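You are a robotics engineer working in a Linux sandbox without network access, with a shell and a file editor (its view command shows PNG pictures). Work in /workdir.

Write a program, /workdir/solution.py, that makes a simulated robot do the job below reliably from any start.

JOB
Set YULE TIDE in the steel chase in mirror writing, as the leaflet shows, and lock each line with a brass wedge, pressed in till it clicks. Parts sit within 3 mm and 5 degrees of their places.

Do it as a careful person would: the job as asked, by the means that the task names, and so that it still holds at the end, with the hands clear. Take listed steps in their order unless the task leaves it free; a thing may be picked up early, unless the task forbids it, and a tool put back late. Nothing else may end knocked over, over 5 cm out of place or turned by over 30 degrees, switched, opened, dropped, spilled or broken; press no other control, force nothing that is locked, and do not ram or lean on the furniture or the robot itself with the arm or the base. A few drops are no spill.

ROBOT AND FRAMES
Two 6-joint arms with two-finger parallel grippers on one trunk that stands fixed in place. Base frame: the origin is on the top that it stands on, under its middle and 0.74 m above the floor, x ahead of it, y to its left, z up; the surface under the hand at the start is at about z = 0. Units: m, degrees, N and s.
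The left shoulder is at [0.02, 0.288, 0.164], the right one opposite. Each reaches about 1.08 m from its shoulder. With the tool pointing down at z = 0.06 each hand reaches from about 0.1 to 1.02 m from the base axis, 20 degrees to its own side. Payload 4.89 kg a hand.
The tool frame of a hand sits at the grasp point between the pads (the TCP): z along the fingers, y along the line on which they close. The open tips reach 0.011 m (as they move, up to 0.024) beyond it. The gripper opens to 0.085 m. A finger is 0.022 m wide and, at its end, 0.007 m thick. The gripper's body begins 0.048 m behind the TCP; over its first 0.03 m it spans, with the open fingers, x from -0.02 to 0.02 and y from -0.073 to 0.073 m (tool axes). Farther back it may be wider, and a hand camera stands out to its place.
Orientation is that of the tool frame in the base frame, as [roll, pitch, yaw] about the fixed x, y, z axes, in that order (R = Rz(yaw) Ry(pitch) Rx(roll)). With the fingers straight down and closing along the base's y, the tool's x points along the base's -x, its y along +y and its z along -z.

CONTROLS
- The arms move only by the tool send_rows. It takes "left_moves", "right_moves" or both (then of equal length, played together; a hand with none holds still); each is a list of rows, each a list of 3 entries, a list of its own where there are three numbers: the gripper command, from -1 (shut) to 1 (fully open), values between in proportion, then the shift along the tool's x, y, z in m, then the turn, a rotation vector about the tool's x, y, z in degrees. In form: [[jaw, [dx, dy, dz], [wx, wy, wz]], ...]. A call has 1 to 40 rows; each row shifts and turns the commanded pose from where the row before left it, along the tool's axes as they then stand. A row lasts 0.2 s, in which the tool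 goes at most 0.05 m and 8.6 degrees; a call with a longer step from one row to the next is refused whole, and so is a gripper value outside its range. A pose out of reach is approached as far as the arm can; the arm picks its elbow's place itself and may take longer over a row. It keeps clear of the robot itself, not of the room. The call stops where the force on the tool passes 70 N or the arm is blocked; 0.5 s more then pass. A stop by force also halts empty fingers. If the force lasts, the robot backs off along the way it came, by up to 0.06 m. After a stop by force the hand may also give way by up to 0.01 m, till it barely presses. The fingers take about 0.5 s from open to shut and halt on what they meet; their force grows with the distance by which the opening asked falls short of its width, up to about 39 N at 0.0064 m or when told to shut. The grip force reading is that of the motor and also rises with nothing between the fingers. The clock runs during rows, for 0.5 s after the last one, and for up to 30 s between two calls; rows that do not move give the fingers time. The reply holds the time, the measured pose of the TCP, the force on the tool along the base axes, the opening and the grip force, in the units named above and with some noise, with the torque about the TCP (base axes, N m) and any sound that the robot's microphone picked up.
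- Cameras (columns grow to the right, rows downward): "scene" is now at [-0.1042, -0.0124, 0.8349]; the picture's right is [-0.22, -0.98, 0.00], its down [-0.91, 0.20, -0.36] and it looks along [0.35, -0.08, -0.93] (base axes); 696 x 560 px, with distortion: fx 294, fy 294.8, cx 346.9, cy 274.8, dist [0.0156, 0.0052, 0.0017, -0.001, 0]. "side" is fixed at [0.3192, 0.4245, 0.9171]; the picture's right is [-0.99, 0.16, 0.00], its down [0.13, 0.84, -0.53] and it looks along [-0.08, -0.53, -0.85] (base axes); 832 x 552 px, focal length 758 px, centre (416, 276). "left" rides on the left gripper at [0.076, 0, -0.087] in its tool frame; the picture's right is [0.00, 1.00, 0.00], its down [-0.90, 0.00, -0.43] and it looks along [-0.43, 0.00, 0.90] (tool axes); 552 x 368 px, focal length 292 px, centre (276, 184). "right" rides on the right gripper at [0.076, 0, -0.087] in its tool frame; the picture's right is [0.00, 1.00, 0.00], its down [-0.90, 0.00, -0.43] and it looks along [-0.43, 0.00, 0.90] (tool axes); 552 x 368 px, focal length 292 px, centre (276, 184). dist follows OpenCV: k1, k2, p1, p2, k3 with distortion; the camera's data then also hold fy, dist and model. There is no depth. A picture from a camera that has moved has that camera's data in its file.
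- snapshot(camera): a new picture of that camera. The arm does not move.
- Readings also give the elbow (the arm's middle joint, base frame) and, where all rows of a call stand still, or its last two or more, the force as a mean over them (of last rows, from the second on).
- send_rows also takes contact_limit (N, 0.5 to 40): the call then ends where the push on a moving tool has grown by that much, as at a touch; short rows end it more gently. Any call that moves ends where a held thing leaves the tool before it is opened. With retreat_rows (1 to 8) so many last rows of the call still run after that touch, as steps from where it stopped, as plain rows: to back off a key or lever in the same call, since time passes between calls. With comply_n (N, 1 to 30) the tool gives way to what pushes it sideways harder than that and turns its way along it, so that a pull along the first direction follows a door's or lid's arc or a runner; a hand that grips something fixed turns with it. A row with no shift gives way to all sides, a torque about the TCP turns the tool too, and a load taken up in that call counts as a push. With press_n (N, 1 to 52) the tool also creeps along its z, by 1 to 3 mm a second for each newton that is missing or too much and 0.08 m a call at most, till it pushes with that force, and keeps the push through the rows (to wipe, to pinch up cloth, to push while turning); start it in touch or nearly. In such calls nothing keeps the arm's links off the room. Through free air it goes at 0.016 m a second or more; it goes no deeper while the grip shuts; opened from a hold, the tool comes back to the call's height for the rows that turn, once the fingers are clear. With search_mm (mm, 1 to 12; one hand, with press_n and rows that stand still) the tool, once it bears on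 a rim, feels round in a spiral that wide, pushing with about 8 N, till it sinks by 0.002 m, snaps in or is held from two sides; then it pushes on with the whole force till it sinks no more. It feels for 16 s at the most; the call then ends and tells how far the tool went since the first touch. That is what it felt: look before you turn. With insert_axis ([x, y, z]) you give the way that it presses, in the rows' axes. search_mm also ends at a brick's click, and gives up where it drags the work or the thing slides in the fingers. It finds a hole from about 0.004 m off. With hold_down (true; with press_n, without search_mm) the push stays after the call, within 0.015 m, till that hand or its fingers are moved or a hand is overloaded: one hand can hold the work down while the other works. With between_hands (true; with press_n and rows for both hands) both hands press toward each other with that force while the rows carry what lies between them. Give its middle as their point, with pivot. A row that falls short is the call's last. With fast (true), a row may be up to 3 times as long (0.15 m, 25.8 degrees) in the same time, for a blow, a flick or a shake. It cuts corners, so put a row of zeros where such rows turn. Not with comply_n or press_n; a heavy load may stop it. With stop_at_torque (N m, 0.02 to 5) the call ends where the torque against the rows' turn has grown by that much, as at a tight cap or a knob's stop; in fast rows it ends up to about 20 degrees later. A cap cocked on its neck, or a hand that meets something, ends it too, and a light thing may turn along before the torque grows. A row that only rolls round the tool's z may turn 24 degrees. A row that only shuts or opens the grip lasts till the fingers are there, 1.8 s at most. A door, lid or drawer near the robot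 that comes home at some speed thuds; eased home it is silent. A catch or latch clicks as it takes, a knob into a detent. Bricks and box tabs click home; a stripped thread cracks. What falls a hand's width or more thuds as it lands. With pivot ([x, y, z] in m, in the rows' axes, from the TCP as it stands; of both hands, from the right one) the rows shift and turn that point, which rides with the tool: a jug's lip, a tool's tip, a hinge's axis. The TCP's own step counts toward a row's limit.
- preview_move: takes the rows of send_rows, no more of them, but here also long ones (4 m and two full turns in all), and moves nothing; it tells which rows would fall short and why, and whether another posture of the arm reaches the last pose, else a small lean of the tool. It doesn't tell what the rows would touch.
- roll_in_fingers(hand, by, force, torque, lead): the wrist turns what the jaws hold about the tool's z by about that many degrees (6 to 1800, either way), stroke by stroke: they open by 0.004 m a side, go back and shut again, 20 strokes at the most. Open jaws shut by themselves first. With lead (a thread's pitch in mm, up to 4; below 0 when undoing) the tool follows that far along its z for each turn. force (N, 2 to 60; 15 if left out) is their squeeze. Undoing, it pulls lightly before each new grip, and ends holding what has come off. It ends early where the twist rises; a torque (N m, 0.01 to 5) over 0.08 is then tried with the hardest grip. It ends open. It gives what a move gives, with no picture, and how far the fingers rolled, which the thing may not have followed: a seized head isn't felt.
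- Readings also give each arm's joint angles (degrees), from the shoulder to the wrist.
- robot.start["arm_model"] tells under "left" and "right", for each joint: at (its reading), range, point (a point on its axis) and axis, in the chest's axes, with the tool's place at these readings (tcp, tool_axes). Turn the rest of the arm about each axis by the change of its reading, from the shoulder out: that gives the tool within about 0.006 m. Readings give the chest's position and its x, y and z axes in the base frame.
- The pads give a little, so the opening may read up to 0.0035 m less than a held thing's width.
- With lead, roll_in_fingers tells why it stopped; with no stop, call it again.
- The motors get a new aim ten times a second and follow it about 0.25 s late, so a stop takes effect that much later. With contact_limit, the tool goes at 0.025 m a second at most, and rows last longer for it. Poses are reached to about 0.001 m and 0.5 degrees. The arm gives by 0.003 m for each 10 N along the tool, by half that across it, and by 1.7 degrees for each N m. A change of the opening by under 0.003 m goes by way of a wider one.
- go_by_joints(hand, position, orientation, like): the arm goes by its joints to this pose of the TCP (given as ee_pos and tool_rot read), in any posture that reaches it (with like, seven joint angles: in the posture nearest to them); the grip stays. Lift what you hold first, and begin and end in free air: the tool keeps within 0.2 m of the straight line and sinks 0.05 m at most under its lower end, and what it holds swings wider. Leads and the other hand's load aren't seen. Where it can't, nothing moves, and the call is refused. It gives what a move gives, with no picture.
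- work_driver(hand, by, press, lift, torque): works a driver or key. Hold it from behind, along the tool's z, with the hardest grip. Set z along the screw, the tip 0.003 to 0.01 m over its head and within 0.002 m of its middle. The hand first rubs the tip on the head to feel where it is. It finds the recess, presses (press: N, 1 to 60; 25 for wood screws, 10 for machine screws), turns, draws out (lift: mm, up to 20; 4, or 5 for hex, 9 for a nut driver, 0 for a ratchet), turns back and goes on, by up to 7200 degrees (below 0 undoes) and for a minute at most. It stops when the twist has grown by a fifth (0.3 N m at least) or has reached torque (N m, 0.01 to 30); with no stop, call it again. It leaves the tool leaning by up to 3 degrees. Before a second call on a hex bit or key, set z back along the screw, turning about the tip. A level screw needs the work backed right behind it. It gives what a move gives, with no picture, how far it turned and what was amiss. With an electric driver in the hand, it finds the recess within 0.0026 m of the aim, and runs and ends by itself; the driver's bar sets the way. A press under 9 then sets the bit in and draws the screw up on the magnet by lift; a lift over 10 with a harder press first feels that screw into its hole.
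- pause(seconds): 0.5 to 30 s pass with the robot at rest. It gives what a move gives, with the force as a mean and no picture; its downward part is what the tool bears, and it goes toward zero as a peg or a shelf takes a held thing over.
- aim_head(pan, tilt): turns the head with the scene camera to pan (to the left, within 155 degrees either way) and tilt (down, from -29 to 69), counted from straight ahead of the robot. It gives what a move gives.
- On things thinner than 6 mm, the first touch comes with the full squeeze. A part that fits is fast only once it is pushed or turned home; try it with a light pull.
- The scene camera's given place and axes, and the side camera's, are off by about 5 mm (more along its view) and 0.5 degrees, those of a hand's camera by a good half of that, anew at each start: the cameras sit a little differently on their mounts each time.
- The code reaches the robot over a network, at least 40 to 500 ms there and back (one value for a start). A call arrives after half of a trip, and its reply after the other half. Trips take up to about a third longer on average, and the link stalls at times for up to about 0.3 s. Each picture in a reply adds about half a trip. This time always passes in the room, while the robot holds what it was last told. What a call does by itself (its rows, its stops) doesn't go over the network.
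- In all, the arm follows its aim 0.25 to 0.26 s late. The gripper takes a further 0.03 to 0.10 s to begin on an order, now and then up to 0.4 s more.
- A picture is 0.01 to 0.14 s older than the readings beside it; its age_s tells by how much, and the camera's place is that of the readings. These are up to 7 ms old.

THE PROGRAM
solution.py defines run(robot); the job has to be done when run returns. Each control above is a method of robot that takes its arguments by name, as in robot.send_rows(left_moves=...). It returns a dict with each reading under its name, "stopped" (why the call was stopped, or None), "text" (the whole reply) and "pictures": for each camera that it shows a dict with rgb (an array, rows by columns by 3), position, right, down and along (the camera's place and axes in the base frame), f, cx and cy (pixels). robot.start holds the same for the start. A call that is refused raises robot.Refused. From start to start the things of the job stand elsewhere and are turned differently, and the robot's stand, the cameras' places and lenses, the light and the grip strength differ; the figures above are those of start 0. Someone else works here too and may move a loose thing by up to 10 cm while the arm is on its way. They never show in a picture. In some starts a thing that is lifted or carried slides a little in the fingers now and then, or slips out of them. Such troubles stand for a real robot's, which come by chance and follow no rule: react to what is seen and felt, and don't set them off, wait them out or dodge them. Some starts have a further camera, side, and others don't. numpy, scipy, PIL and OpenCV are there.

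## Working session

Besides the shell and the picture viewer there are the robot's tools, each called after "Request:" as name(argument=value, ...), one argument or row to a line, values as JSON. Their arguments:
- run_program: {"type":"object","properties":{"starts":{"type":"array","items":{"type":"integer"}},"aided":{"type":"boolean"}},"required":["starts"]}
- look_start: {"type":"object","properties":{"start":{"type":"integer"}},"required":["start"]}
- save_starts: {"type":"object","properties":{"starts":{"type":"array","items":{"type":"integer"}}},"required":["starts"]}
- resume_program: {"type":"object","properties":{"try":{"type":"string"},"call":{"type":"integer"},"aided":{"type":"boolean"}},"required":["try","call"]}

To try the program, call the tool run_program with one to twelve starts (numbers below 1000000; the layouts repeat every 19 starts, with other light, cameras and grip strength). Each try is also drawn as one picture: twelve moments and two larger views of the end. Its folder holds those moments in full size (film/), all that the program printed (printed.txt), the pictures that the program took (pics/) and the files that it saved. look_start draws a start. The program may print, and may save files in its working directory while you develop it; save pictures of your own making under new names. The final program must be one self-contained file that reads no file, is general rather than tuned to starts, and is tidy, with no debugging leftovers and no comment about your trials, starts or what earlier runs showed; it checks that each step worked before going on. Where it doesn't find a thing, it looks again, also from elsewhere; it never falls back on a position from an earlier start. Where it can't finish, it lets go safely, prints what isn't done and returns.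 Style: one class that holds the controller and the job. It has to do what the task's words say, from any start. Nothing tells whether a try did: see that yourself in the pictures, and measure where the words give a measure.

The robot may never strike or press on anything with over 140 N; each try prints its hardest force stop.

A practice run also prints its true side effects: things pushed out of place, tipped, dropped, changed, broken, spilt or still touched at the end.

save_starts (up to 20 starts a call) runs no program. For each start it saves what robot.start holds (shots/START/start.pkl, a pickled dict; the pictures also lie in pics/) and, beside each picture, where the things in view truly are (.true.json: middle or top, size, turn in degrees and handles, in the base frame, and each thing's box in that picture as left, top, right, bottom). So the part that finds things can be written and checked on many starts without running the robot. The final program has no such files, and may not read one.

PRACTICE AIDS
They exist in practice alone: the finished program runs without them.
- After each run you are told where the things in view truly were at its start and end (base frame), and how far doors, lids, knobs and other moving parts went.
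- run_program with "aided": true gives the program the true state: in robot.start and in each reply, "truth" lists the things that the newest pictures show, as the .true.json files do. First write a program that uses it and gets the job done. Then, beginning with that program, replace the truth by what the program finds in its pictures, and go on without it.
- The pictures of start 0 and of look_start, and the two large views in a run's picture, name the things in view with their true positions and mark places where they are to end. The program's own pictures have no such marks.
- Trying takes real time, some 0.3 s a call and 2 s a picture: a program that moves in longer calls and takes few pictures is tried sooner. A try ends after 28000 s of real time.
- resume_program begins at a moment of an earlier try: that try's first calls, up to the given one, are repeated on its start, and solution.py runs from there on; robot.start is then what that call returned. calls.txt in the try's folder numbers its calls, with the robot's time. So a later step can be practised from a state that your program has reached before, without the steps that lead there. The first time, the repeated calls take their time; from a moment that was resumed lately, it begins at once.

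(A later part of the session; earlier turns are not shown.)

```bash
cd /workdir/dev; sed -n 1,520p sol.py
```

```text
"""Sets YULE TIDE in the chase in mirror writing and locks each line with a brass wedge."""

import re
from itertools import islice, product
from types import SimpleNamespace

import cv2
import numpy as np
from numpy.linalg import inv, norm
from scipy.optimize import least_squares
from scipy.spatial.transform import Rotation
# ---------------------------------------------------------------- geometry

X, Y, Z = np.eye(3)


def unit(v):
    return v / np.maximum(norm(v, axis=-1, keepdims=True), 1e-12)


def dot(a, b):
    return (a * b).sum(-1)


def grid(*axes):
    """All combinations of the values, one a row."""
    return np.stack(np.meshgrid(*axes, indexing="ij"), -1).reshape(-1, len(axes))


def shift(offset):
    """The 4 x 4 pose (or stack of poses) that moves by offset."""
    offset = np.asarray(offset, float)
    pose = np.tile(np.eye(4), offset.shape[:-1] + (1, 1))
    pose[..., :3, 3] = offset
    return pose


def turn(axis, degrees=1.0):
    """The pose (or stack of poses) that turns by the rotation vector axis * degrees."""
    vector = np.asarray(axis, float) * np.asarray(degrees, float)[..., None]
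    pose = shift(np.zeros(vector.shape))
    matrices = Rotation.from_rotvec(vector.reshape(-1, 3), degrees=True).as_matrix()
    pose[..., :3, :3] = matrices.reshape(vector.shape + (3,))
    return pose


def frame(x, y, z, origin=(0, 0, 0)):
    pose = shift(origin)
    pose[:3, :3] = Rotation.from_matrix(np.column_stack([x, y, z])).as_matrix()
    return pose


def swing(a, b):
    """The shortest rotation vector, in degrees, that takes direction a to direction b."""
    axis = np.cross(a, b)
    return unit(axis) * np.degrees(np.arctan2(norm(axis), a @ b))


def rotation_of(pose):
    return Rotation.from_matrix(pose[..., :3, :3]).as_rotvec(degrees=True)


def tilt_of(pose):
    """The angle between the pose's z axis and straight up."""
    return np.degrees(np.arccos(np.clip(pose[..., 2, 2], -1, 1)))


def difference(a, b):
    """How far two poses are apart, in m and in degrees."""
    return norm(a[..., :3, 3] - b[..., :3, 3], axis=-1), norm(rotation_of(inv(a) @ b), axis=-1)


def place(pose, points):
    """Points (n, 3) given in the pose or poses, in the frame that those are given in."""
    return points @ np.swapaxes(pose[..., :3, :3], -1, -2) + pose[..., None, :3, 3]


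def place_balls(pose, balls):
    """Likewise for balls (x, y, z, radius)."""
    middles = place(pose, balls[:, :3])
    return np.concatenate([middles, 0 * middles[..., :1] + balls[:, 3:]], -1)


def pointing_down(yaw, pitch=0.0):
    """A tool whose camera faces along yaw; a negative pitch makes the camera look steeper."""
    return turn(Z, yaw) @ turn(Y, 180.0 - np.asarray(pitch, float))


def glide(start, goal, step=0.03, long_way=False):
    """Poses along the straight line from start to goal, no more than a row apart."""
    lean = swing(start[:3, 2], goal[:3, 2])
    roll = rotation_of(inv(turn(lean) @ start) @ goal)[2]
    if long_way:
        roll -= np.copysign(360, roll)
    line = goal[:3, 3] - start[:3, 3]
    rows = max(norm(line) / step, np.hypot(norm(lean), roll) / 7, 1)
    share = np.linspace(0, 1, int(np.ceil(rows)) + 1)[1:]
    poses = turn(lean, share) @ start @ turn(Z, roll * share)
    poses[:, :3, 3] = start[:3, 3] + share[:, None] * line
    return poses


def box_distance(points, pose, half):
    """Signed distance of points from the box of this half size about pose."""
    out = np.abs((points - pose[:3, 3]) @ pose[:3, :3]) - half
    return norm(np.maximum(out, 0), axis=-1) + np.minimum(out.max(-1), 0)


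def rod_balls(rods, count=6):
    """Balls (..., n, 4) that fill rods (a, b, radius)."""
    middles = [np.linspace(*np.broadcast_arrays(a, b), count, axis=-2) for a, b, _ in rods]
    return np.concatenate([np.concatenate([m, 0 * m[..., :1] + rod[2]], -1)
                           for m, rod in zip(middles, rods)], -2)


def rod_gap(balls, rods):
    """The least gap between balls (..., n, 4) and rods."""
    gaps = []
    for a, b, radius in rods:
        along, offset = np.subtract(b, a)[..., None, :], balls[..., :3] - np.array(a)[..., None, :]
        share = np.clip(dot(offset, along) / dot(along, along), 0, 1)
        gaps.append(norm(offset - share[..., None] * along, axis=-1) - balls[..., 3] - radius)
    return np.min(gaps, axis=(0, -1))
# ---------------------------------------------------------------- the robot's own shape

SIDE = {"left": 1, "right": -1}
OTHER = {"left": "right", "right": "left"}
OPEN = 0.085
RIGHT_BASE = np.array([0.06, -0.42, 0.164])
CAMERA = frame((0, 1, 0), (-0.903, 0, -0.43), (-0.43, 0, 0.903), (0.076, 0, -0.087))
HEAD_POLE = [((0, 0, 0), (0, 0, 0.06), 0.05), ((-0.08, 0, 0.08), (0.045, 0, 0.08), 0.022),
             ((0, 0, 0.08), (-0.12, 0, 0.85), 0.015)]


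def tip_reach(opening):
    """How far the fingertips stand out beyond the TCP."""
    return np.sqrt(0.0575 ** 2 - (0.037 - (OPEN - opening) / 2) ** 2) - 0.033


def finger_balls(opening):
    """Balls (x, y, z, radius) in the tool frame that fill the finger on the +y side."""
    pad = grid([-0.007, 0, 0.007], [0.004], -np.arange(0.004, 0.035, 0.006), [0.004])
    corners = grid([-0.011, 0, 0.011], [0, 0.0075], [0], [0])
    back = grid([-0.007, 0.007], [0.009], [-0.027, -0.037], [0.007])
    joints = np.vstack([grid([-0.012, 0, 0.012], [0.006], [-0.047], [0.008]),
                        grid([-0.005, 0.005], [0.022], [-0.05], [0.01])])
    return np.vstack([pad, corners, back, joints]) + [0, opening / 2, tip_reach(opening), 0]


def hand_balls(opening):
    """Balls in the tool frame that fill the fingers, the gripper's body and its camera."""
    links = np.vstack([grid([-0.007, 0.007], [0.01, 0.03], [-0.06], [0.013]),
                       grid([0], [0.047 + opening / 8], [-0.055, -0.07, -0.088], [0.015]),
                       grid([-0.02, 0.02], [0.02], [-0.1], [0.02])])
    half = np.vstack([finger_balls(opening), links])
    middle = [(0, 0, -0.13, 0.042), (0, 0, -0.17, 0.042), (0, 0, -0.21, 0.045),
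              (0.055, 0, -0.11, 0.02), (0.085, 0, -0.105, 0.026)]
    return np.vstack([half, half * [1, -1, 1, 1], middle])


def arm_shape(hand, tools):
    """The arm's links as rods (a, b, radius) at these tool poses, the last joint's angle,
    and how well the arm's usual posture reaches them (below 0: it doesn't)."""
    mirror = np.array([1, -SIDE[hand], 1])
    x, z, tcp = (tools[..., :3, column] * mirror for column in (0, 2, 3))
    base = RIGHT_BASE + 0 * tcp
    wrist = tcp - 0.242 * z
    to_wrist = wrist - base
    radius = np.hypot(to_wrist[..., 0], to_wrist[..., 1])
    pan = np.arctan2(to_wrist[..., 1], to_wrist[..., 0]) - np.arcsin(np.minimum(0.134 / radius, 1))
    ahead = np.stack([np.cos(pan), np.sin(pan), 0 * pan], -1)
    across = np.cross(Z, ahead)
    neck = unit(np.cross(z, across))
    end = to_wrist - 0.1 * neck - 0.134 * across
    bend = (dot(end, end) - 0.425 ** 2 - 0.392 ** 2) / (2 * 0.425 * 0.392)
    angle = np.arccos(np.clip(bend, -1, 1))
    lift = (np.arctan2(dot(end, ahead), end[..., 2])
            - np.arctan2(0.392 * np.sin(angle), 0.425 + 0.392 * np.cos(angle)))[..., None]
    elbow = base + 0.425 * (np.sin(lift) * ahead + np.cos(lift) * Z)
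    roll = np.degrees(np.arctan2(dot(np.cross(neck, -x), z), -dot(x, neck)))
    rods = {"base": (base * [1, 1, 0], base, 0.065),
            "shoulder": (base, base + 0.158 * across, 0.06),
            "upper arm": (base + 0.138 * across, elbow + 0.138 * across, 0.05),
            "elbow": (elbow + 0.138 * across, elbow, 0.058),
            "forearm": (elbow, base + end, 0.04),
            "wrist": (base + end - 0.015 * across, wrist - 0.1 * neck, 0.042),
            "neck": (wrist - 0.1 * neck, wrist, 0.042),
            "hand": (wrist - 0.02 * z, tcp, 0.045)}
    slack = np.min([radius - 0.16, bend + 0.925, (0.93 - bend) / 5, (168 - np.abs(roll)) / 500,
                    (0.9 - np.abs(dot(z, across))) / 5], axis=0)
    return {name: (a * mirror, b * mirror, r) for name, (a, b, r) in rods.items()}, roll, slack


def robot_balls(tools, openings, eye):
    """Balls that fill all of the robot that the camera of one hand may see."""
    balls = [rod_balls(HEAD_POLE, 30)]
    for hand, tool in tools.items():
        *rods, _ = arm_shape(hand, tool)[0].values()
        balls += [rod_balls(rods, 12),
                  place_balls(tool, hand_balls(openings[hand])[:-5 if hand == eye else None])]
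    return np.vstack(balls)


# ---------------------------------------------------------------- the shapes of the things

MAT_TOP, CHASE_FLOOR, CHASE_TOP, TYPE_TOP = 0.009, 0.012, 0.022, 0.035
WEDGE = "wedge"
# Each line as it is set, from the chase's right end to its left: the middle of its pocket
# (toward the red triangle), half the pocket's length and the parts.
LINES = [(0.034, 0.0657, ("Y", "U", "L", "E", WEDGE)),
         (-0.034, 0.0607, ("T", "I", "D", "E", WEDGE))]
# Each block's width, then the outline of its mirrored letter and of any hole in it, in mm.
LETTERS = {
    "Y": (32, "12.6 17 5 17 -2.2 3 -9.8 17 -12.6 17 -3.6 -2 -3.6 -17 3.6 -17 3.6 -2"),
    "U": (31, "12.5 17 5 17 5 -6.5 2.4 -10.8 -1.6 -12.8 -5.6 -12 -9.6 -7.5 -9.8 17 -12.5 17 "
              "-12.5 -6.5 -8.5 -14 -2.5 -17 3 -17 8.5 -14 12.5 -6.5"),
    "L": (24, "8.7 17 1.3 17 1.3 -14.2 -8.7 -14.2 -8.7 -17 8.7 -17"),
    "E": (27, "10.2 17 -10.2 17 -10.2 14.2 2.8 14.2 2.8 6.9 -6.2 6.9 -6.2 4.1 2.8 4.1 "
              "2.8 -14.2 -10.2 -14.2 -10.2 -17 10.2 -17"),
    "T": (30, "11.7 17 -11.7 17 -11.7 14.2 -3.7 14.2 -3.7 -17 3.7 -17 3.7 14.2 11.7 14.2"),
    "I": (14, "3.7 17 -3.7 17 -3.7 -17 3.7 -17"),
    "D": (34, "14 17 3.5 17 -6.5 13.5 -11.5 9 -14 3.3 -14 -3.3 -11.5 -9 -6.5 -13.5 3.5 -17 14 -17",
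          "6.5 14.2 6.5 -14.2 0 -13.3 -7 -9.5 -11.2 -2.5 -11.2 2.5 -7 9.5 0 13.3"),
    "V": (35, "14.2 17 6.8 17 -2.2 -7 -11.6 17 -14.2 17 -2 -17 3.9 -17"),
    "F": (26, "9.5 17 -9.5 17 -9.5 14.2 2.1 14.2 2.1 6.9 -6.2 6.9 -6.2 4.1 2.1 4.1 2.1 -17 9.5 -17"),
    "P": (28, "11 17 -0.2 17 -5.2 15.3 -9.2 12.4 -11.2 7.7 -9.2 1.7 3.6 -4.9 3.6 -17 11 -17",
          "3.6 14.2 3.6 -0.5 0 0.3 -6.4 3.4 -8.4 7.6 -6.8 10.7 -2.4 13.5"),
}


def rectangle(left, right, low, high):
    return np.array([(left, low), (right, low), (right, high), (left, high)], float)


def prism(outline, bottom, top, weights, spacing=3.5, pose=np.eye(4)):
    """Samples along the edges of an upright prism (mm, its outline running anticlockwise).
    Each row holds a point, the stretch of edge that it stands for, the normals of the faces to
    the left and right of that, and the weights of the evidence that counts there."""
    corners = np.column_stack([outline, 0 * outline[:, 0]])
    sides = np.roll(corners, -1, 0) - corners
    walls = unit(np.cross(sides, Z))
    edges = []
    for corner, side, wall, before in zip(corners, sides, walls, np.roll(walls, 1, 0)):
        edges += [(corner + top * Z, side, Z, wall), (corner + bottom * Z, side, wall, -Z)]
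        if top - bottom > 5:
            edges.append((corner + bottom * Z, (top - bottom) * Z, before, wall))
    rows = []
    for start, side, left, right in edges:
        count = int(np.ceil(norm(side) / spacing))
        for share in (np.arange(count) + 0.5) / count:
            vectors = np.array([(start + share * side) / 1000, side / count / 1000, left, right])
            rows.append(np.r_[(vectors @ pose[:3, :3].T).ravel(), weights])
    return np.array(rows, np.float32)


def make_shapes():
    """Each thing's half size, its body's top, the colour that marks it and its edges, about its
    middle (the chase: about the table under it). x runs along a line of type, y up the letters."""
    plain, marked, both = (1, 0.5, 0), (0, 0, 1), (0.6, 0.5, 0.6)   # outline, crease, colour
    shapes = {}
    for letter, (width, *outlines) in LETTERS.items():
        edges = [prism(rectangle(-width / 2, width / 2, -21, 21), -11.5, 8.5, plain, 6)]
        edges += [prism(np.array(outline.split(), float).reshape(-1, 2), 8.5, 11.5, marked, 6)
                  for outline in outlines]
        shapes[letter] = SimpleNamespace(half=np.array([width / 2000, 0.021, 0.0115]), top=0.0085,
                                         colour="ink", edges=np.vstack(edges))
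    profile = np.array([(5, -9.5), (8, -2.5), (8, 9.3), (-8, 9.3), (-8, -2.5), (-5, -9.5)])
    shapes[WEDGE] = SimpleNamespace(half=np.array([0.008, 0.0208, 0.0095]), top=0.0095, colour="brass",
                                    edges=prism(profile, -20.65, 20.65, both, 5, turn(X, 90)))
    top, floor = CHASE_TOP * 1000, CHASE_FLOOR * 1000
    edges = [prism(rectangle(-88, 88, -72, 72), MAT_TOP * 1000, top, plain, 12),
             prism(np.array([(-14, 58), (14, 58), (0, 70)]), top, top, marked, 6)]
    bars = [(-88, 88, -12.7, 12.7), (-88, 88, 55.3, 72), (-88, 88, -72, -55.3)]
    for middle, half, _ in LINES:
        end, near, far = 1000 * np.array([half, middle - 0.0213, middle + 0.0213])
        edges.append(prism(rectangle(-end, end, near, far)[::-1], floor, top, plain, 8))
        bars += [(-88, -end, near, far), (end, 88, near, far)]
    for shape in shapes.values():
        shape.boxes = [(np.eye(4), shape.half)]
    boxes = [(shift([a + b, c + d, 0]), np.array([b - a, d - c, CHASE_TOP])) for a, b, c, d in np.divide(bars, 2000)]
    shapes["chase"] = SimpleNamespace(half=np.array([0.088, 0.072, CHASE_TOP]), colour="red", edges=np.vstack(edges),
                                      boxes=boxes + [(np.eye(4), np.array([0.088, 0.072, CHASE_FLOOR]))])
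    return shapes


def make_slots(middle, half, names):
    """Where the parts of a line belong in the chase."""
    slots, right = [], half
    for name in names:
        width, _, height = SHAPES[name].half
        x = width - half if name == WEDGE else right - width
        slots.append(SimpleNamespace(name=name, pose=shift([x, middle, CHASE_FLOOR + height]), filled=False))
        right -= 2 * width
    return slots


def make_part(name, pose):
    """A part that is known to be what its name says."""
    return SimpleNamespace(name=name, pose=pose, quality=1, odds={name: 1})


def boxes_of(things):
    """The boxes (pose, half size) that fill these things."""
    return [(thing.pose @ pose, half) for thing in things for pose, half in SHAPES[thing.name].boxes]


def distance_from(things, points):
    return np.min([box_distance(points, *box) for box in boxes_of(things)] + [1 + 0 * points[..., 0]], axis=0)


def likenesses(name):
    """The turns that leave the thing looking the same."""
    return turn(Z, [0, 180] if name in ("I", WEDGE) else [0])


def corners_of(name):
    """The corners of the box about a thing, and the middles of its edges and faces."""
    return grid(*[[-1, 0, 1]] * 3) * SHAPES[name].half


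def depth_below(name, pose):
    """How far the thing reaches below its middle."""
    return np.abs(pose[..., 2, :3]) @ SHAPES[name].half


SHAPES = make_shapes()
UPRIGHT = [np.eye(4)]
FALLEN = [turn(Y, 90), turn(Y, -90), turn(Y, 180), turn(X, 90), turn(X, -90)]


# ---------------------------------------------------------------- pictures

MAT_COLOUR = np.array([65, 100, 83], np.float32)
LYING_FLAT = (0.004, 0.004, 0, 0, 0, 8)
LYING_ANYHOW = (0.004, 0.004, 0.003, 8, 8, 8)
WIDE_SEARCH = (6, 5, 4, 3, 2, 2, 1.5, 1.5, 1.5)
FIRM = 0.62   # the quality from which a fit is trusted


def blur(image, sigma):
    return cv2.GaussianBlur(image, (0, 0), sigma)


def ramp(values, low, high):
    return np.clip((values - low) / (high - low), 0, 1)


def white_balance(rgb):
    """Gains that give the green mat its usual colour, or None if too little of it shows."""
    pixels, gains = blur(rgb, 2)[::3, ::3].reshape(-1, 3), np.ones(3, np.float32)
    for _ in range(3):
        red, green, blue = (pixels * gains).T
        mat = pixels[(green > 1.15 * red) & (green > 1.03 * blue) & (green > 40)]
        if len(mat) < 1500:
            return None
        gains = MAT_COLOUR / np.median(mat, 0).astype(np.float32)
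    return gains


def project(view, points):
    """Pixels and depths of points."""
    local = place(inv(view.camera), points) @ view.lens.T
    return local[:, :2] / np.maximum(local[:, 2:], 1e-3), local[:, 2]


def make_view(picture, hand, mount, gains, balls):
    """A picture with its camera, and with what the balls hide marked as blind."""
    view = SimpleNamespace(
        rgb=picture["rgb"], hand=hand, gains=gains, clear=np.ones(picture["rgb"].shape[:2], np.uint8),
        camera=frame(picture["right"], picture["down"], picture["along"], picture["position"]) @ mount,
        lens=np.array([[picture["f"], 0, picture["cx"] - 0.5],
                       [0, picture["f"], picture["cy"] - 0.5], [0, 0, 1]]))
    pixels, depths = project(view, balls[:, :3])
    for pixel, depth, ball in zip(pixels, depths, balls):
        if depth > 1.2 * ball[3] + 0.01 and np.abs(pixel).max() < 2000:
            slant = norm(ball[:3] - view.camera[:3, 3]) / depth
            size = picture["f"] * ball[3] / depth * min(slant, 1.3)
            cv2.circle(view.clear, tuple(int(p) for p in pixel), int(size) + 5, 0, -1)
    return view


def colours(rgb, gains):
    """How much each pixel looks like the things that are looked for, and the picture with the
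    mat's ruling taken out."""
    rgb = rgb.astype(np.float32)
    glare = ramp(np.minimum(rgb[..., 0], rgb[..., 1]), 244, 252)
    rgb = rgb * gains
    unruled = cv2.morphologyEx(rgb, cv2.MORPH_OPEN, np.ones((7, 7)))
    on_mat = (ramp(unruled[..., 1] / (unruled[..., 0] + 1), 1.06, 1.2)
              * ramp(unruled[..., 1] / (unruled[..., 2] + 1), 0.98, 1.05)
              * ramp(rgb[..., 1] / (rgb[..., 0] + 1), 0.98, 1.08))
    rgb = rgb + on_mat[..., None] * (0.8 * MAT_COLOUR - rgb)
    red, green, blue = np.moveaxis(rgb + 8, -1, 0)
    pink, yellow = np.log(red / green), np.log(green / blue)
    return SimpleNamespace(
        picture=np.dstack([np.log(green + 15), 1.5 * pink, 1.5 * yellow]), vivid=np.hypot(pink, yellow),
        ink=(blue - red) / 80, red=ramp(red / green, 1.2, 1.8),
        brass=np.maximum(np.clip(yellow, 0.25, 0.9), 0.9 * glare), mat=on_mat,
        ground=(on_mat > 0.3) | ((blur(yellow, 1) > 0.17) & (red < 1.5 * green)))


def slopes(image):
    return cv2.Scharr(image, -1, 1, 0) / 32, cv2.Scharr(image, -1, 0, 1) / 32


def depths_of(things, patch):
    """How far ahead the nearest of these things is at each pixel of the patch (1 m: none is)."""
    size = len(patch.clear)
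    rays = np.float32((grid(range(size), range(size), [0])[:, [1, 0, 2]] - size / 2 + 0.01) / patch.focal)
    rays[:, 2] = 1
    depths = np.ones(size * size, np.float32)
    for pose, half in boxes_of(things):
        eye = np.float32(inv(pose) @ patch.camera)
        near_and_far = np.float32([-half - 0.001, half + 0.001] - eye[:3, 3])[..., None] / (eye[:3, :3] @ rays.T)
        enter, leave = near_and_far.min(0).max(0), near_and_far.max(0).min(0)
        depths = np.where((0 < enter) & (enter < leave), np.minimum(depths, enter), depths)
    return depths.reshape(size, size)


def patches(views, centre, radius, known=(), pitch=0.0007, most=None):
    """Squares of the best views, all of one scale and looking straight at centre. They tell what
    the known things hide, and where the edges of known parts may mislead a search."""
    size, found = 2 * int(radius / pitch), []
    known = [thing for thing in known if thing.quality > FIRM and distance_from([thing], centre) < radius + 0.05]
    for view in views:
        ray = centre - view.camera[:3, 3]
        camera = turn(swing(view.camera[:3, 2], ray)) @ view.camera
        camera[:3, 3] = view.camera[:3, 3]
        focal = norm(ray) / pitch
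        lens = np.array([[focal, 0, size / 2], [0, focal, size / 2], [0, 0, 1]])
        warp = lens @ camera[:3, :3].T @ view.camera[:3, :3] @ inv(view.lens)
        clear = cv2.warpPerspective(view.clear, warp, (size, size), flags=cv2.INTER_NEAREST)
        share = clear[size // 4:-size // 4, size // 4:-size // 4].mean()
        if ray @ view.camera[:3, 2] > 0 and share > 0.2:
            found.append(SimpleNamespace(
                view=view, camera=camera, focal=focal, pitch=pitch, warp=warp, maps={},
                clear=clear.astype(np.float32), worth=(share * camera[2, 2]) ** 2 / focal))
    found = sorted(found, key=lambda patch: -patch.worth)[:most]
    for patch in found:
        rgb = cv2.warpPerspective(patch.view.rgb, patch.warp, (size, size), flags=cv2.INTER_CUBIC,
                                  borderMode=cv2.BORDER_REPLICATE)
        patch.colours = colours(rgb, patch.view.gains)
        patch.depths = patch.clear * depths_of(known, patch)
        patch.misleading = depths_of([thing for thing in known if thing.name != "chase"], patch) < 1
    return found


def edge_maps(patch, colour, spread=0):
    """Per pixel: the way across any edge (its angle doubled), and the way in which the colour
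    grows; both are about 1 long on a clear edge."""
    if (colour, spread) not in patch.maps:
        gx, gy = slopes(blur(patch.colours.picture, 0.8))
        energy = (gx ** 2 + gy ** 2).sum(-1)
        scale = np.sqrt(energy * (2 * blur(energy, 3) + 0.012 ** 2)) + 0.004 ** 2
        cx, cy = slopes(blur(getattr(patch.colours, colour), 0.8))
        norm = np.sqrt(2 * blur(cx ** 2 + cy ** 2, 3) + 0.04 ** 2)
        maps = np.dstack([(gx ** 2 - gy ** 2).sum(-1) / scale, 2 * (gx * gy).sum(-1) / scale,
                          cx / norm, cy / norm]).astype(np.float32) * patch.clear[..., None]
        if spread:
            maps[patch.misleading] *= 0.4
        patch.maps[colour, spread] = blur(maps, spread) if spread else maps
    return patch.maps[colour, spread]


def outlines(name, poses, patch):
    """The edge samples that the patch would show of the thing at each pose: whose they are,
    their pixels and normals there, what counts as evidence, and how they move with the pose."""
    shape = SHAPES[name]
    points, stretches, lefts, rights, weights = np.split(shape.edges, 5, axis=1)
    local = (inv(patch.camera) @ poses).astype(np.float32)
    eye = inv(local)[:, :3, 3]
    left, right = (np.float32(eye @ faces.T > dot(points, faces)) for faces in (lefts, rights))
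    plain = np.where(left == right, left * weights[:, 1], weights[:, 0])
    signed = (left - right) * weights[:, 2] * ((eye[:, 2:] > 0) | (shape.colour != "ink"))
    owner, sample = np.nonzero(plain + np.abs(signed))
    plain, signed = plain[owner, sample], signed[owner, sample]
    arms, along = ((v @ local[:, :3, :3].swapaxes(1, 2))[owner, sample] for v in (points, stretches))
    spots = arms + local[owner, :3, 3]
    rays = spots[:, :2] / spots[:, 2:]
    dx, dy = (along[:, :2] - rays * along[:, 2:]).T
    length = np.hypot(dx, dy) + 1e-9
    nx, ny = dy / length, -dx / length
    pixels = (rays * patch.focal + len(patch.clear) / 2).astype(np.float32)
    normals = np.column_stack([nx, ny])
    pull = np.column_stack([normals, -dot(normals, rays)]) * patch.focal / spots[:, 2:]
    in_sight = spots[:, 2] < cv2.remap(patch.depths, pixels[None], None, cv2.INTER_NEAREST)[0]
    worth = plain + np.abs(signed)
    signs = np.column_stack([plain * (nx * nx - ny * ny), plain * 2 * nx * ny, signed * nx, signed * ny])
    return SimpleNamespace(
        owner=owner, pixels=pixels, normals=normals, signs=(signs / worth[:, None]).astype(np.float32),
        length=length * worth * in_sight, pull=pull @ patch.camera[:3, :3].T, arms=arms @ patch.camera[:3, :3].T)


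def response(edges, maps, offsets):
    """How well the maps bear out each edge sample, at each of these offsets in pixels."""
    u, v = (edges.pixels[:, i, None] + offsets[..., i].astype(np.float32) for i in (0, 1))
    values = cv2.remap(maps, u, v, cv2.INTER_LINEAR)
    return sum(values[..., i] * edges.signs[:, i, None] for i in range(4))


def scan(name, poses, shifts, seen, most):
    """The likeliest of these poses, each moved by the best of the shifts."""
    merits = np.zeros((len(poses), len(shifts)))
    for patch in seen:
        edges = outlines(name, poses, patch)
        offsets = shifts @ patch.camera[:3, :2] / patch.pitch
        found = response(edges, edge_maps(patch, SHAPES[name].colour, 2.5), offsets)
        merits += ((edges.owner == np.arange(len(poses))[:, None]) * edges.length) @ (found - 0.06)
    best = np.argsort(-merits.max(1))[:most]
    return shift(shifts[merits.argmax(1)[best]]) @ poses[best], merits.max(1)[best]


def nudge(poses, steps):
    """The poses shifted and turned (m, degrees) about their own origins."""
    moved = turn(steps[..., 3:]) @ poses
    moved[..., :3, 3] = poses[..., :3, 3] + steps[..., :3]
    return moved


def refine(name, starts, seen, doubt, windows=(4, 3, 3, 2, 2, 1.5, 1.5)):
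```

```bash
cd /workdir/dev; sed -n 520,830p sol.py
```

```text
def refine(name, starts, seen, doubt, windows=(4, 3, 3, 2, 2, 1.5, 1.5)):
    """Draws the thing's edges onto those in the patches, from each start; gives the best fit.
    doubt tells how far it may shift and turn: six widths, or six such steps as rows."""
    freedom = np.diag(doubt) if np.ndim(doubt) == 1 else doubt
    moves, poses = np.zeros((len(starts), 6)), starts
    for window in windows:
        reach = np.linspace(-2, 2, 2 * int(1.5 * window) + 3) * window
        stiffness, force = np.tile(np.eye(6), (len(starts), 1, 1)), -moves
        found, shown = np.zeros((2, len(starts)))
        for patch in seen:
            edges = outlines(name, poses, patch)
            strength = response(edges, edge_maps(patch, SHAPES[name].colour),
                                reach[:, None] * edges.normals[:, None])
            peaks = np.maximum(strength, 0) ** 3 * np.exp(-0.5 * (reach / window) ** 2)
            miss = peaks @ reach / (peaks.sum(1) + 1e-6)
            levers = np.hstack([edges.pull, np.radians(np.cross(edges.arms, edges.pull))]) @ freedom.T
            owned = (edges.owner == np.arange(len(starts))[:, None]) * edges.length
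            weighted = (owned * np.sqrt(peaks.max(1)) / (0.002 * window ** 2))[:, None] * levers.T
            stiffness, force = stiffness + weighted @ levers, force + weighted @ miss
            found, shown = found + owned @ strength[:, len(reach) // 2], shown + owned.sum(1)
        moves = moves + np.linalg.solve(stiffness, force[..., None])[..., 0]
        poses = nudge(starts, moves @ freedom)
    best = np.argmax(found - 0.3 * shown)
    return SimpleNamespace(name=name, pose=poses[best], merit=found[best] - 0.3 * shown[best],
                           quality=found[best] / (shown[best] + 0.03), shown=shown[best])


def ground_point(view, pixels, height):
    """Where the rays through pixels pass this height."""
    rays = np.column_stack([pixels, np.ones(len(pixels))]) @ inv(view.lens).T @ view.camera[:3, :3].T
    return view.camera[:3, 3] + rays * (height - view.camera[2, 3]) / rays[:, 2:]


def square(reach, step):
    """Level shifts up to reach either way."""
    steps = np.arange(-round(reach / step), round(reach / step) + 1) * step
    return grid(steps, steps, [0])


def find_chase(views):
    """Tries each small red mark as the chase's triangle."""
    fits = []
    for view in views:
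        red = colours(view.rgb, view.gains).red * view.clear > 0.5
        _, _, boxes, middles = cv2.connectedComponentsWithStats(red.astype(np.uint8))
        for mark in ground_point(view, middles[(boxes[:, 4] > 25) & (boxes[:, 4] < 600)], CHASE_TOP):
            seen = patches([view], mark, 0.18, pitch=0.0015)
            poses = shift(mark * [1, 1, 0]) @ turn(Z, np.arange(0, 360, 4)) @ shift(-0.062 * Y)
            starts = scan("chase", poses, square(0.003, 0.003), seen, 2)[0]
            fits.append(refine("chase", starts, seen, (0.005, 0.005, 0, 0, 0, 3)))
    return max((fit for fit in fits if fit.quality > 0.65), key=lambda fit: fit.merit, default=None)


def calibrate(views, chase):
    """The chase's pose and each camera's true place on its mount, from views of the chase."""
    corners = grid([-0.07, 0.07], [-0.06, 0.06], [CHASE_TOP])
    sightings = []
    for view in views:
        seen = patches([view], chase[:3, 3], 0.13, pitch=0.0009)
        fit = refine("chase", chase[None], seen, (0.005,) * 3 + (0.5,) * 3, WIDE_SEARCH)
        if fit.quality > 0.7 and fit.shown > 0.9:
            sightings.append((view, project(view, place(fit.pose, corners))[0]))

    def unpack(x):
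        mounts = {hand: shift(y[:3] / 1000) @ turn(y[3:]) for hand, y in zip(SIDE, x[3:].reshape(2, 6))}
        return chase @ shift([x[0] / 1000, x[1] / 1000, 0]) @ turn(Z, x[2]), mounts

    def errors(x):
        pose, mounts = unpack(x)
        misses = [project(SimpleNamespace(camera=view.camera @ mounts[view.hand], lens=view.lens),
                          place(pose, corners))[0] - pixels for view, pixels in sightings]
        return np.r_[np.ravel(misses) / 0.3, x[3:] / np.tile([3, 3, 3, 0.3, 0.3, 0.3], 2)]

    return unpack(least_squares(errors, np.zeros(15), loss="soft_l1").x)


# ---------------------------------------------------------------- the room

CELL = 0.003
MAP_X, MAP_Y = np.arange(-0.09, 0.87, CELL), np.arange(-0.78, 0.78, CELL)
MAP_POINTS = grid(MAP_X, MAP_Y, [0]).reshape(len(MAP_X), len(MAP_Y), 3)
LEVELS = np.arange(0.045, 0.275, 0.015, dtype=np.float32)
# Before the room is mapped, the arms stay over the highest level and close to the robot.
UNKNOWN_ROOM = SimpleNamespace(spans=np.zeros(MAP_POINTS.shape[:2] + LEVELS.shape, np.float32),
                               low=np.array([-1, -0.52]), high=np.array([0.62, 0.52]))


def disc(radius):
    return cv2.getStructuringElement(cv2.MORPH_ELLIPSE, (2 * radius + 1,) * 2)


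def closed(mask, radius):
    return cv2.morphologyEx(mask.astype(np.uint8), cv2.MORPH_CLOSE, disc(radius))


def without_specks(mask, least):
    _, labels, boxes, _ = cv2.connectedComponentsWithStats(mask.astype(np.uint8))
    return mask & (boxes[:, 4] > least)[labels]


def on_map(view, image, height):
    """An image of the view as it falls on the map at this height."""
    plane = np.array([[0, CELL, MAP_X[0]], [CELL, 0, MAP_Y[0]], [0, 0, height], [0, 0, 1]])
    warp = view.lens @ inv(view.camera)[:3] @ plane
    ahead = np.add.outer(np.arange(len(MAP_X)) * warp[2, 1], np.arange(len(MAP_Y)) * warp[2, 0])
    return (ahead > 0.03 - warp[2, 2]) * cv2.warpPerspective(
        image.astype(np.float32), warp, ahead.shape[::-1], flags=cv2.INTER_LINEAR | cv2.WARP_INVERSE_MAP)


def slant(view):
    """How far from straight down the view sees each spot of the map, as a tangent."""
    return norm(MAP_POINTS[..., :2] - view.camera[:2, 3], axis=-1) / view.camera[2, 3]


def expanse(mask, view):
    """The large, unbroken stretches of a mask."""
    return without_specks(cv2.morphologyEx(closed(mask, 1), cv2.MORPH_OPEN, disc(2)) * view.clear > 0, 5000)


def map_room(views, chase):
    """The mat, how far the ground was seen to go before any wall, and how far each spot is from
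    what may reach each level. Space is empty if the ground shows through it, or else something
    vivid in one view and something dull in another."""
    no_dull, no_vivid = np.zeros((2,) + LEVELS.shape + MAP_POINTS.shape[:2], bool)
    bare, green = np.zeros((2,) + MAP_POINTS.shape[:2])
    for view in views:
        seen = colours(view.rgb, view.gains)
        ground = expanse(seen.ground, view)
        vivid, dull = (expanse(mask & ~seen.ground, view) for mask in (seen.vivid > 0.26, seen.vivid < 0.18))
        for level, height in enumerate(LEVELS):
            no_dull[level] |= on_map(view, ground | vivid, height) > 0.9
            no_vivid[level] |= on_map(view, ground | dull, height) > 0.9
        bare += (on_map(view, ground, 0) > 0.9) & (slant(view) < 0.7)
        green += on_map(view, (seen.mat - 0.3) * view.clear, MAT_TOP)
    free = no_dull & no_vivid
    free[-1] = True
    taken = ((bare == 0) | ~free[0]) & (box_distance(MAP_POINTS, chase, SHAPES["chase"].half) > 0.015)
    taken = without_specks(cv2.morphologyEx(taken.astype(np.uint8), cv2.MORPH_OPEN, disc(1)) > 0, 300)
    taken = cv2.morphologyEx(taken.astype(np.uint8), cv2.MORPH_CLOSE, np.ones((15, 15)))
    x, y = MAP_POINTS[..., 0], np.abs(MAP_POINTS[..., 1])
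    robot = (np.hypot(x - RIGHT_BASE[0], y + RIGHT_BASE[1]) < 0.16) | (np.hypot(x, y) < 0.1) | (x < 0.07)
    heights = taken * ~robot * LEVELS[1:][free[1:].argmax(0)]
    ground = MAP_POINTS[without_specks(bare > 0, 2000), :2]
    (x, y), size, angle = cv2.minAreaRect(MAP_POINTS[without_specks(green > 0, 2000), :2].astype(np.float32))
    return SimpleNamespace(
        spans=CELL * np.dstack([cv2.distanceTransform(np.uint8(heights < level), cv2.DIST_L2, 5)
                                for level in LEVELS]),
        low=np.minimum(UNKNOWN_ROOM.low, ground.min(0) + 0.04),
        high=np.maximum(UNKNOWN_ROOM.high, ground.max(0) - 0.04),
        mat=SimpleNamespace(pose=shift([x, y, 0]) @ turn(Z, angle), half=np.r_[np.add(size, CELL) / 2, MAT_TOP]))


def room_distance(room, points):
    """Distance of points from the large things on the table."""
    cells = np.rint((points[..., :2] - MAP_POINTS[0, 0, :2]) / CELL).astype(int)
    cells = np.clip(cells, 0, np.subtract(MAP_POINTS.shape[:2], 1))
    over = np.maximum(points[..., 2:3].astype(np.float32) - LEVELS, 0)
    return np.sqrt((room.spans[cells[..., 0], cells[..., 1]] ** 2 + over ** 2).min(-1))


def wall_distance(room, points):
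    return np.minimum(points[..., :2] - room.low, room.high - points[..., :2]).min(-1)


def likely_spots(views, room, chase, type_set):
    """How much each spot of the map looks like a loose part: by corners that stand out from the
    ground, or in the chase by the colour of wood and brass."""
    corners, weight, warm = np.zeros((3,) + MAP_POINTS.shape[:2])
    for view in views:
        seen, height, steep = colours(view.rgb, view.gains), view.camera[2, 3], slant(view) < 1
        near_ground = closed(expanse(seen.ground, view), 9) * view.clear
        gx, gy = slopes(blur(seen.picture, 0.7))
        scale = cv2.erode(near_ground, disc(2)) / ((gx ** 2 + gy ** 2).sum(-1) + 0.03 ** 2)
        width = 0.007 * view.lens[0, 0] / height
        xx, xy, yy = (blur(g.sum(-1) * scale, width) for g in (gx * gx, gx * gy, gy * gy))
        trust = cv2.erode(near_ground, disc(3), borderValue=0) / height ** 2
        corners += on_map(view, (xx + yy - np.hypot(xx - yy, 2 * xy)) * width * trust, 0.022) * steep
        weight += on_map(view, trust, 0.022) * steep
        warm += on_map(view, (closed(seen.ground & (seen.mat < 0.3), 4) - 0.5) * view.clear, 0.033) * steep
    on_ground = (room.spans[..., 0] > 0) & (box_distance(MAP_POINTS, room.mat.pose, room.mat.half) < 0.22)
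    return np.where(box_distance(MAP_POINTS, chase, SHAPES["chase"].half) > 0.002, corners / (weight + 2) * on_ground,
                    3.0 * (warm > 0) * (distance_from(type_set, MAP_POINTS + 0.025 * Z) > 0.004))


def supports(spot, mat, chase, type_set):
    """How a thing may lie at a spot, as (slope, level, doubt): flat on the table, the mat, the
    chase or the type, askew across the edge of any of them, or half in a pocket."""
    found, edges = [], []
    for pose, half, level in ((mat.pose, mat.half, 0.007), (chase, SHAPES["chase"].half, 0.017)):
        edge, *beside = box_distance(spot + 1e-4 * np.array([0 * X, X, Y]), pose, half + Z)
        edges.append(edge)
        if -0.015 < edge < 0.038:
            found.append((turn(unit(np.cross(Z, [*(beside - edge), 0])), 20), level, LYING_ANYHOW))
    from_type = distance_from(type_set, spot * [1, 1, 0] + CHASE_TOP * Z)
    levels = {0: edges[0] > -0.003, MAT_TOP: edges[0] < 0.012 and edges[1] > -0.003,
              CHASE_TOP: edges[1] < 0.012, CHASE_FLOOR: edges[1] < -0.015, TYPE_TOP: from_type < 0.012}
    found += [(np.eye(4), level, LYING_FLAT) for level, possible in levels.items() if possible]
    for lean, level, possible in ((18, 0.018, edges[1] < -0.005), (30, 0.03, from_type < 0.03)):
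        found += [(turn(chase[:3, :3] @ axis, lean), level, LYING_ANYHOW) for axis in (X, -X, Y, -Y) if possible]
    return found


def recognise(spot, seen, supports, names, attitudes):
    """Fits of these things, lying in these attitudes near a spot."""
    trials, fits = [], []
    for name, attitude, (slope, level, doubt) in product(names, attitudes, supports):
        middle = shift([*spot[:2], level + depth_below(name, attitude)])
        poses = middle @ slope @ turn(Z, np.arange(0, 360, 12)) @ attitude
        starts, merits = scan(name, poses, square(0.018, 0.0036), seen[:2], 4)
        trials.append((merits[0], name, starts, doubt))
    for _, name, starts, doubt in sorted(trials, key=lambda trial: -trial[0])[:10]:
        fits.append(refine(name, starts, seen, doubt))
        fits[-1].merit *= (1 if doubt is LYING_FLAT else 0.9) * (1 if tilt_of(starts[0]) < 135 else 0.85)
    return fits


def best_of(fits):
    """The best fit, with the odds of each name against its own."""
    fits = sorted(fits, key=lambda fit: fit.merit)
    fits[-1].odds = {fit.name: fit.merit / max(fits[-1].merit, 1e-6) for fit in fits}
    return fits[-1]


def find_parts(views, room, chase, type_set, wanted):
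    """The loose blocks and wedges that show in the views; wanted ones may have fallen over."""
    likely, sites, missing = likely_spots(views, room, chase, type_set), [], list(wanted)
    known = type_set + [make_part("chase", chase)]
    while (smooth := blur(likely, 3.5)).max() > 0.7 and len(sites) < 45:
        spot = MAP_POINTS[np.unravel_index(smooth.argmax(), smooth.shape)] + 0.02 * Z
        site = spot, patches(views, spot, 0.055, known, most=4), supports(spot, room.mat, chase, type_set)
        fits = recognise(*site, [*LETTERS, WEDGE], UPRIGHT)
        fit = best_of(fits)
        firm = fit.quality > FIRM and fit.name != WEDGE
        sites.append((None if firm else site, fits))
        likely[norm(MAP_POINTS[..., :2] - spot[:2], axis=-1) < 0.015] = 0
        if fit.quality > 0.45:
            likely[distance_from([fit], MAP_POINTS + fit.pose[2, 3] * Z) < 0.012] = 0
        if firm:
            known.append(fit)
            if fit.name in missing:
                missing.remove(fit.name)
    found = [best_of(fits + (recognise(*site, sorted(set(missing)), FALLEN) if site else []))
             for site, fits in sites]
    parts = []
    for fit in sorted(found, key=lambda fit: -fit.merit):
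        if fit.quality > 0.45 and distance_from(parts + type_set, fit.pose[:3, 3]) > 0.005:
            parts.append(fit)
    return parts


# ---------------------------------------------------------------- grasps

HOVER = 0.07
MOST_LEAN = 62
# How a part may be laid down, each with the number of grasps that it then takes to set it.
RESTS = list(zip((1, 2, 2, 3, 3, 3), UPRIGHT + FALLEN))


def lean_of(tools):
    return 180 - tilt_of(tools)


def gripping_balls(width, opening):
    """Balls that fill the hand as it shuts from opening to width, with room to spare at the back."""
    balls = np.vstack([hand_balls(opening), finger_balls(width), finger_balls(width) * [1, -1, 1, 1]])
    balls[:, 3] += 0.05 * np.maximum(-balls[:, 2], 0)
    return balls


def backed_off(tools):
    """Poses from which the fingers come down on a part without brushing it."""
    across = tools[..., :3, 1]
    return shift(HOVER * unit(Z - across * across[..., 2:])) @ tools


def setting_grasps(name):
    """The tool poses, in the part's frame, with which it can be set: across its length, clear of
    the chase's rim and of the block to its right."""
    shape = SHAPES[name]
    tcp = [min(0, shape.half[0] - 0.013), 0, shape.top - 0.0075 + tip_reach(2 * shape.half[1])]
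    return shift(tcp) @ pointing_down([0, 180])


def shifting_grasps(name, axis):
    """Tool poses, in the part's frame, that shut along this axis of it, and the share of a full
    hold that the pads get there."""
    shape, closing, other = SHAPES[name], np.eye(3)[axis], np.eye(3)[axis - 1]
    pitch, roll, aside, deep = grid(np.arange(0, 360, 10), [0, 180], np.arange(-2, 3) * 0.004,
                                    np.arange(-3, 3) * 0.003).T
    tips = (frame(np.cross(closing, other), closing, other) @ turn(Y, pitch) @ turn(Z, roll)
            @ shift(np.column_stack([aside, 0 * aside, deep])))
    pad = place(tips, grid(np.linspace(-0.009, 0.009, 7), [0], -np.arange(0.001, 0.024, 0.002)))
    touching = (np.abs(pad) < shape.half).all(-1) & (pad[..., 2] < shape.top)
    return tips @ shift(-tip_reach(2 * shape.half[axis]) * Z), np.minimum(touching.sum(1) / 36, 1)


def resting_costs(name, grasps, balls):
    """What it costs to lay the part down from each grasp, in the best attitude that this allows."""
    costs = []
    for steps, attitude in RESTS:
        tools = shift(depth_below(name, attitude) * Z) @ attitude @ grasps
        gaps = (tools[:, 2, :3] @ balls[:, :3].T + tools[:, 2, 3:] - balls[:, 3]).min(1)
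        possible = (gaps > 0.002) & (lean_of(tools) < MOST_LEAN)
        costs.append(np.where(possible, 10 * steps + (lean_of(tools) / 60) ** 2, np.inf))
    return np.min(costs, 0)


def tightness(gaps, ample):
    """A cost that grows as a gap gets narrower than ample."""
    return np.where(gaps > 0, 2 * np.maximum(1 - gaps / ample, 0), np.inf)
```

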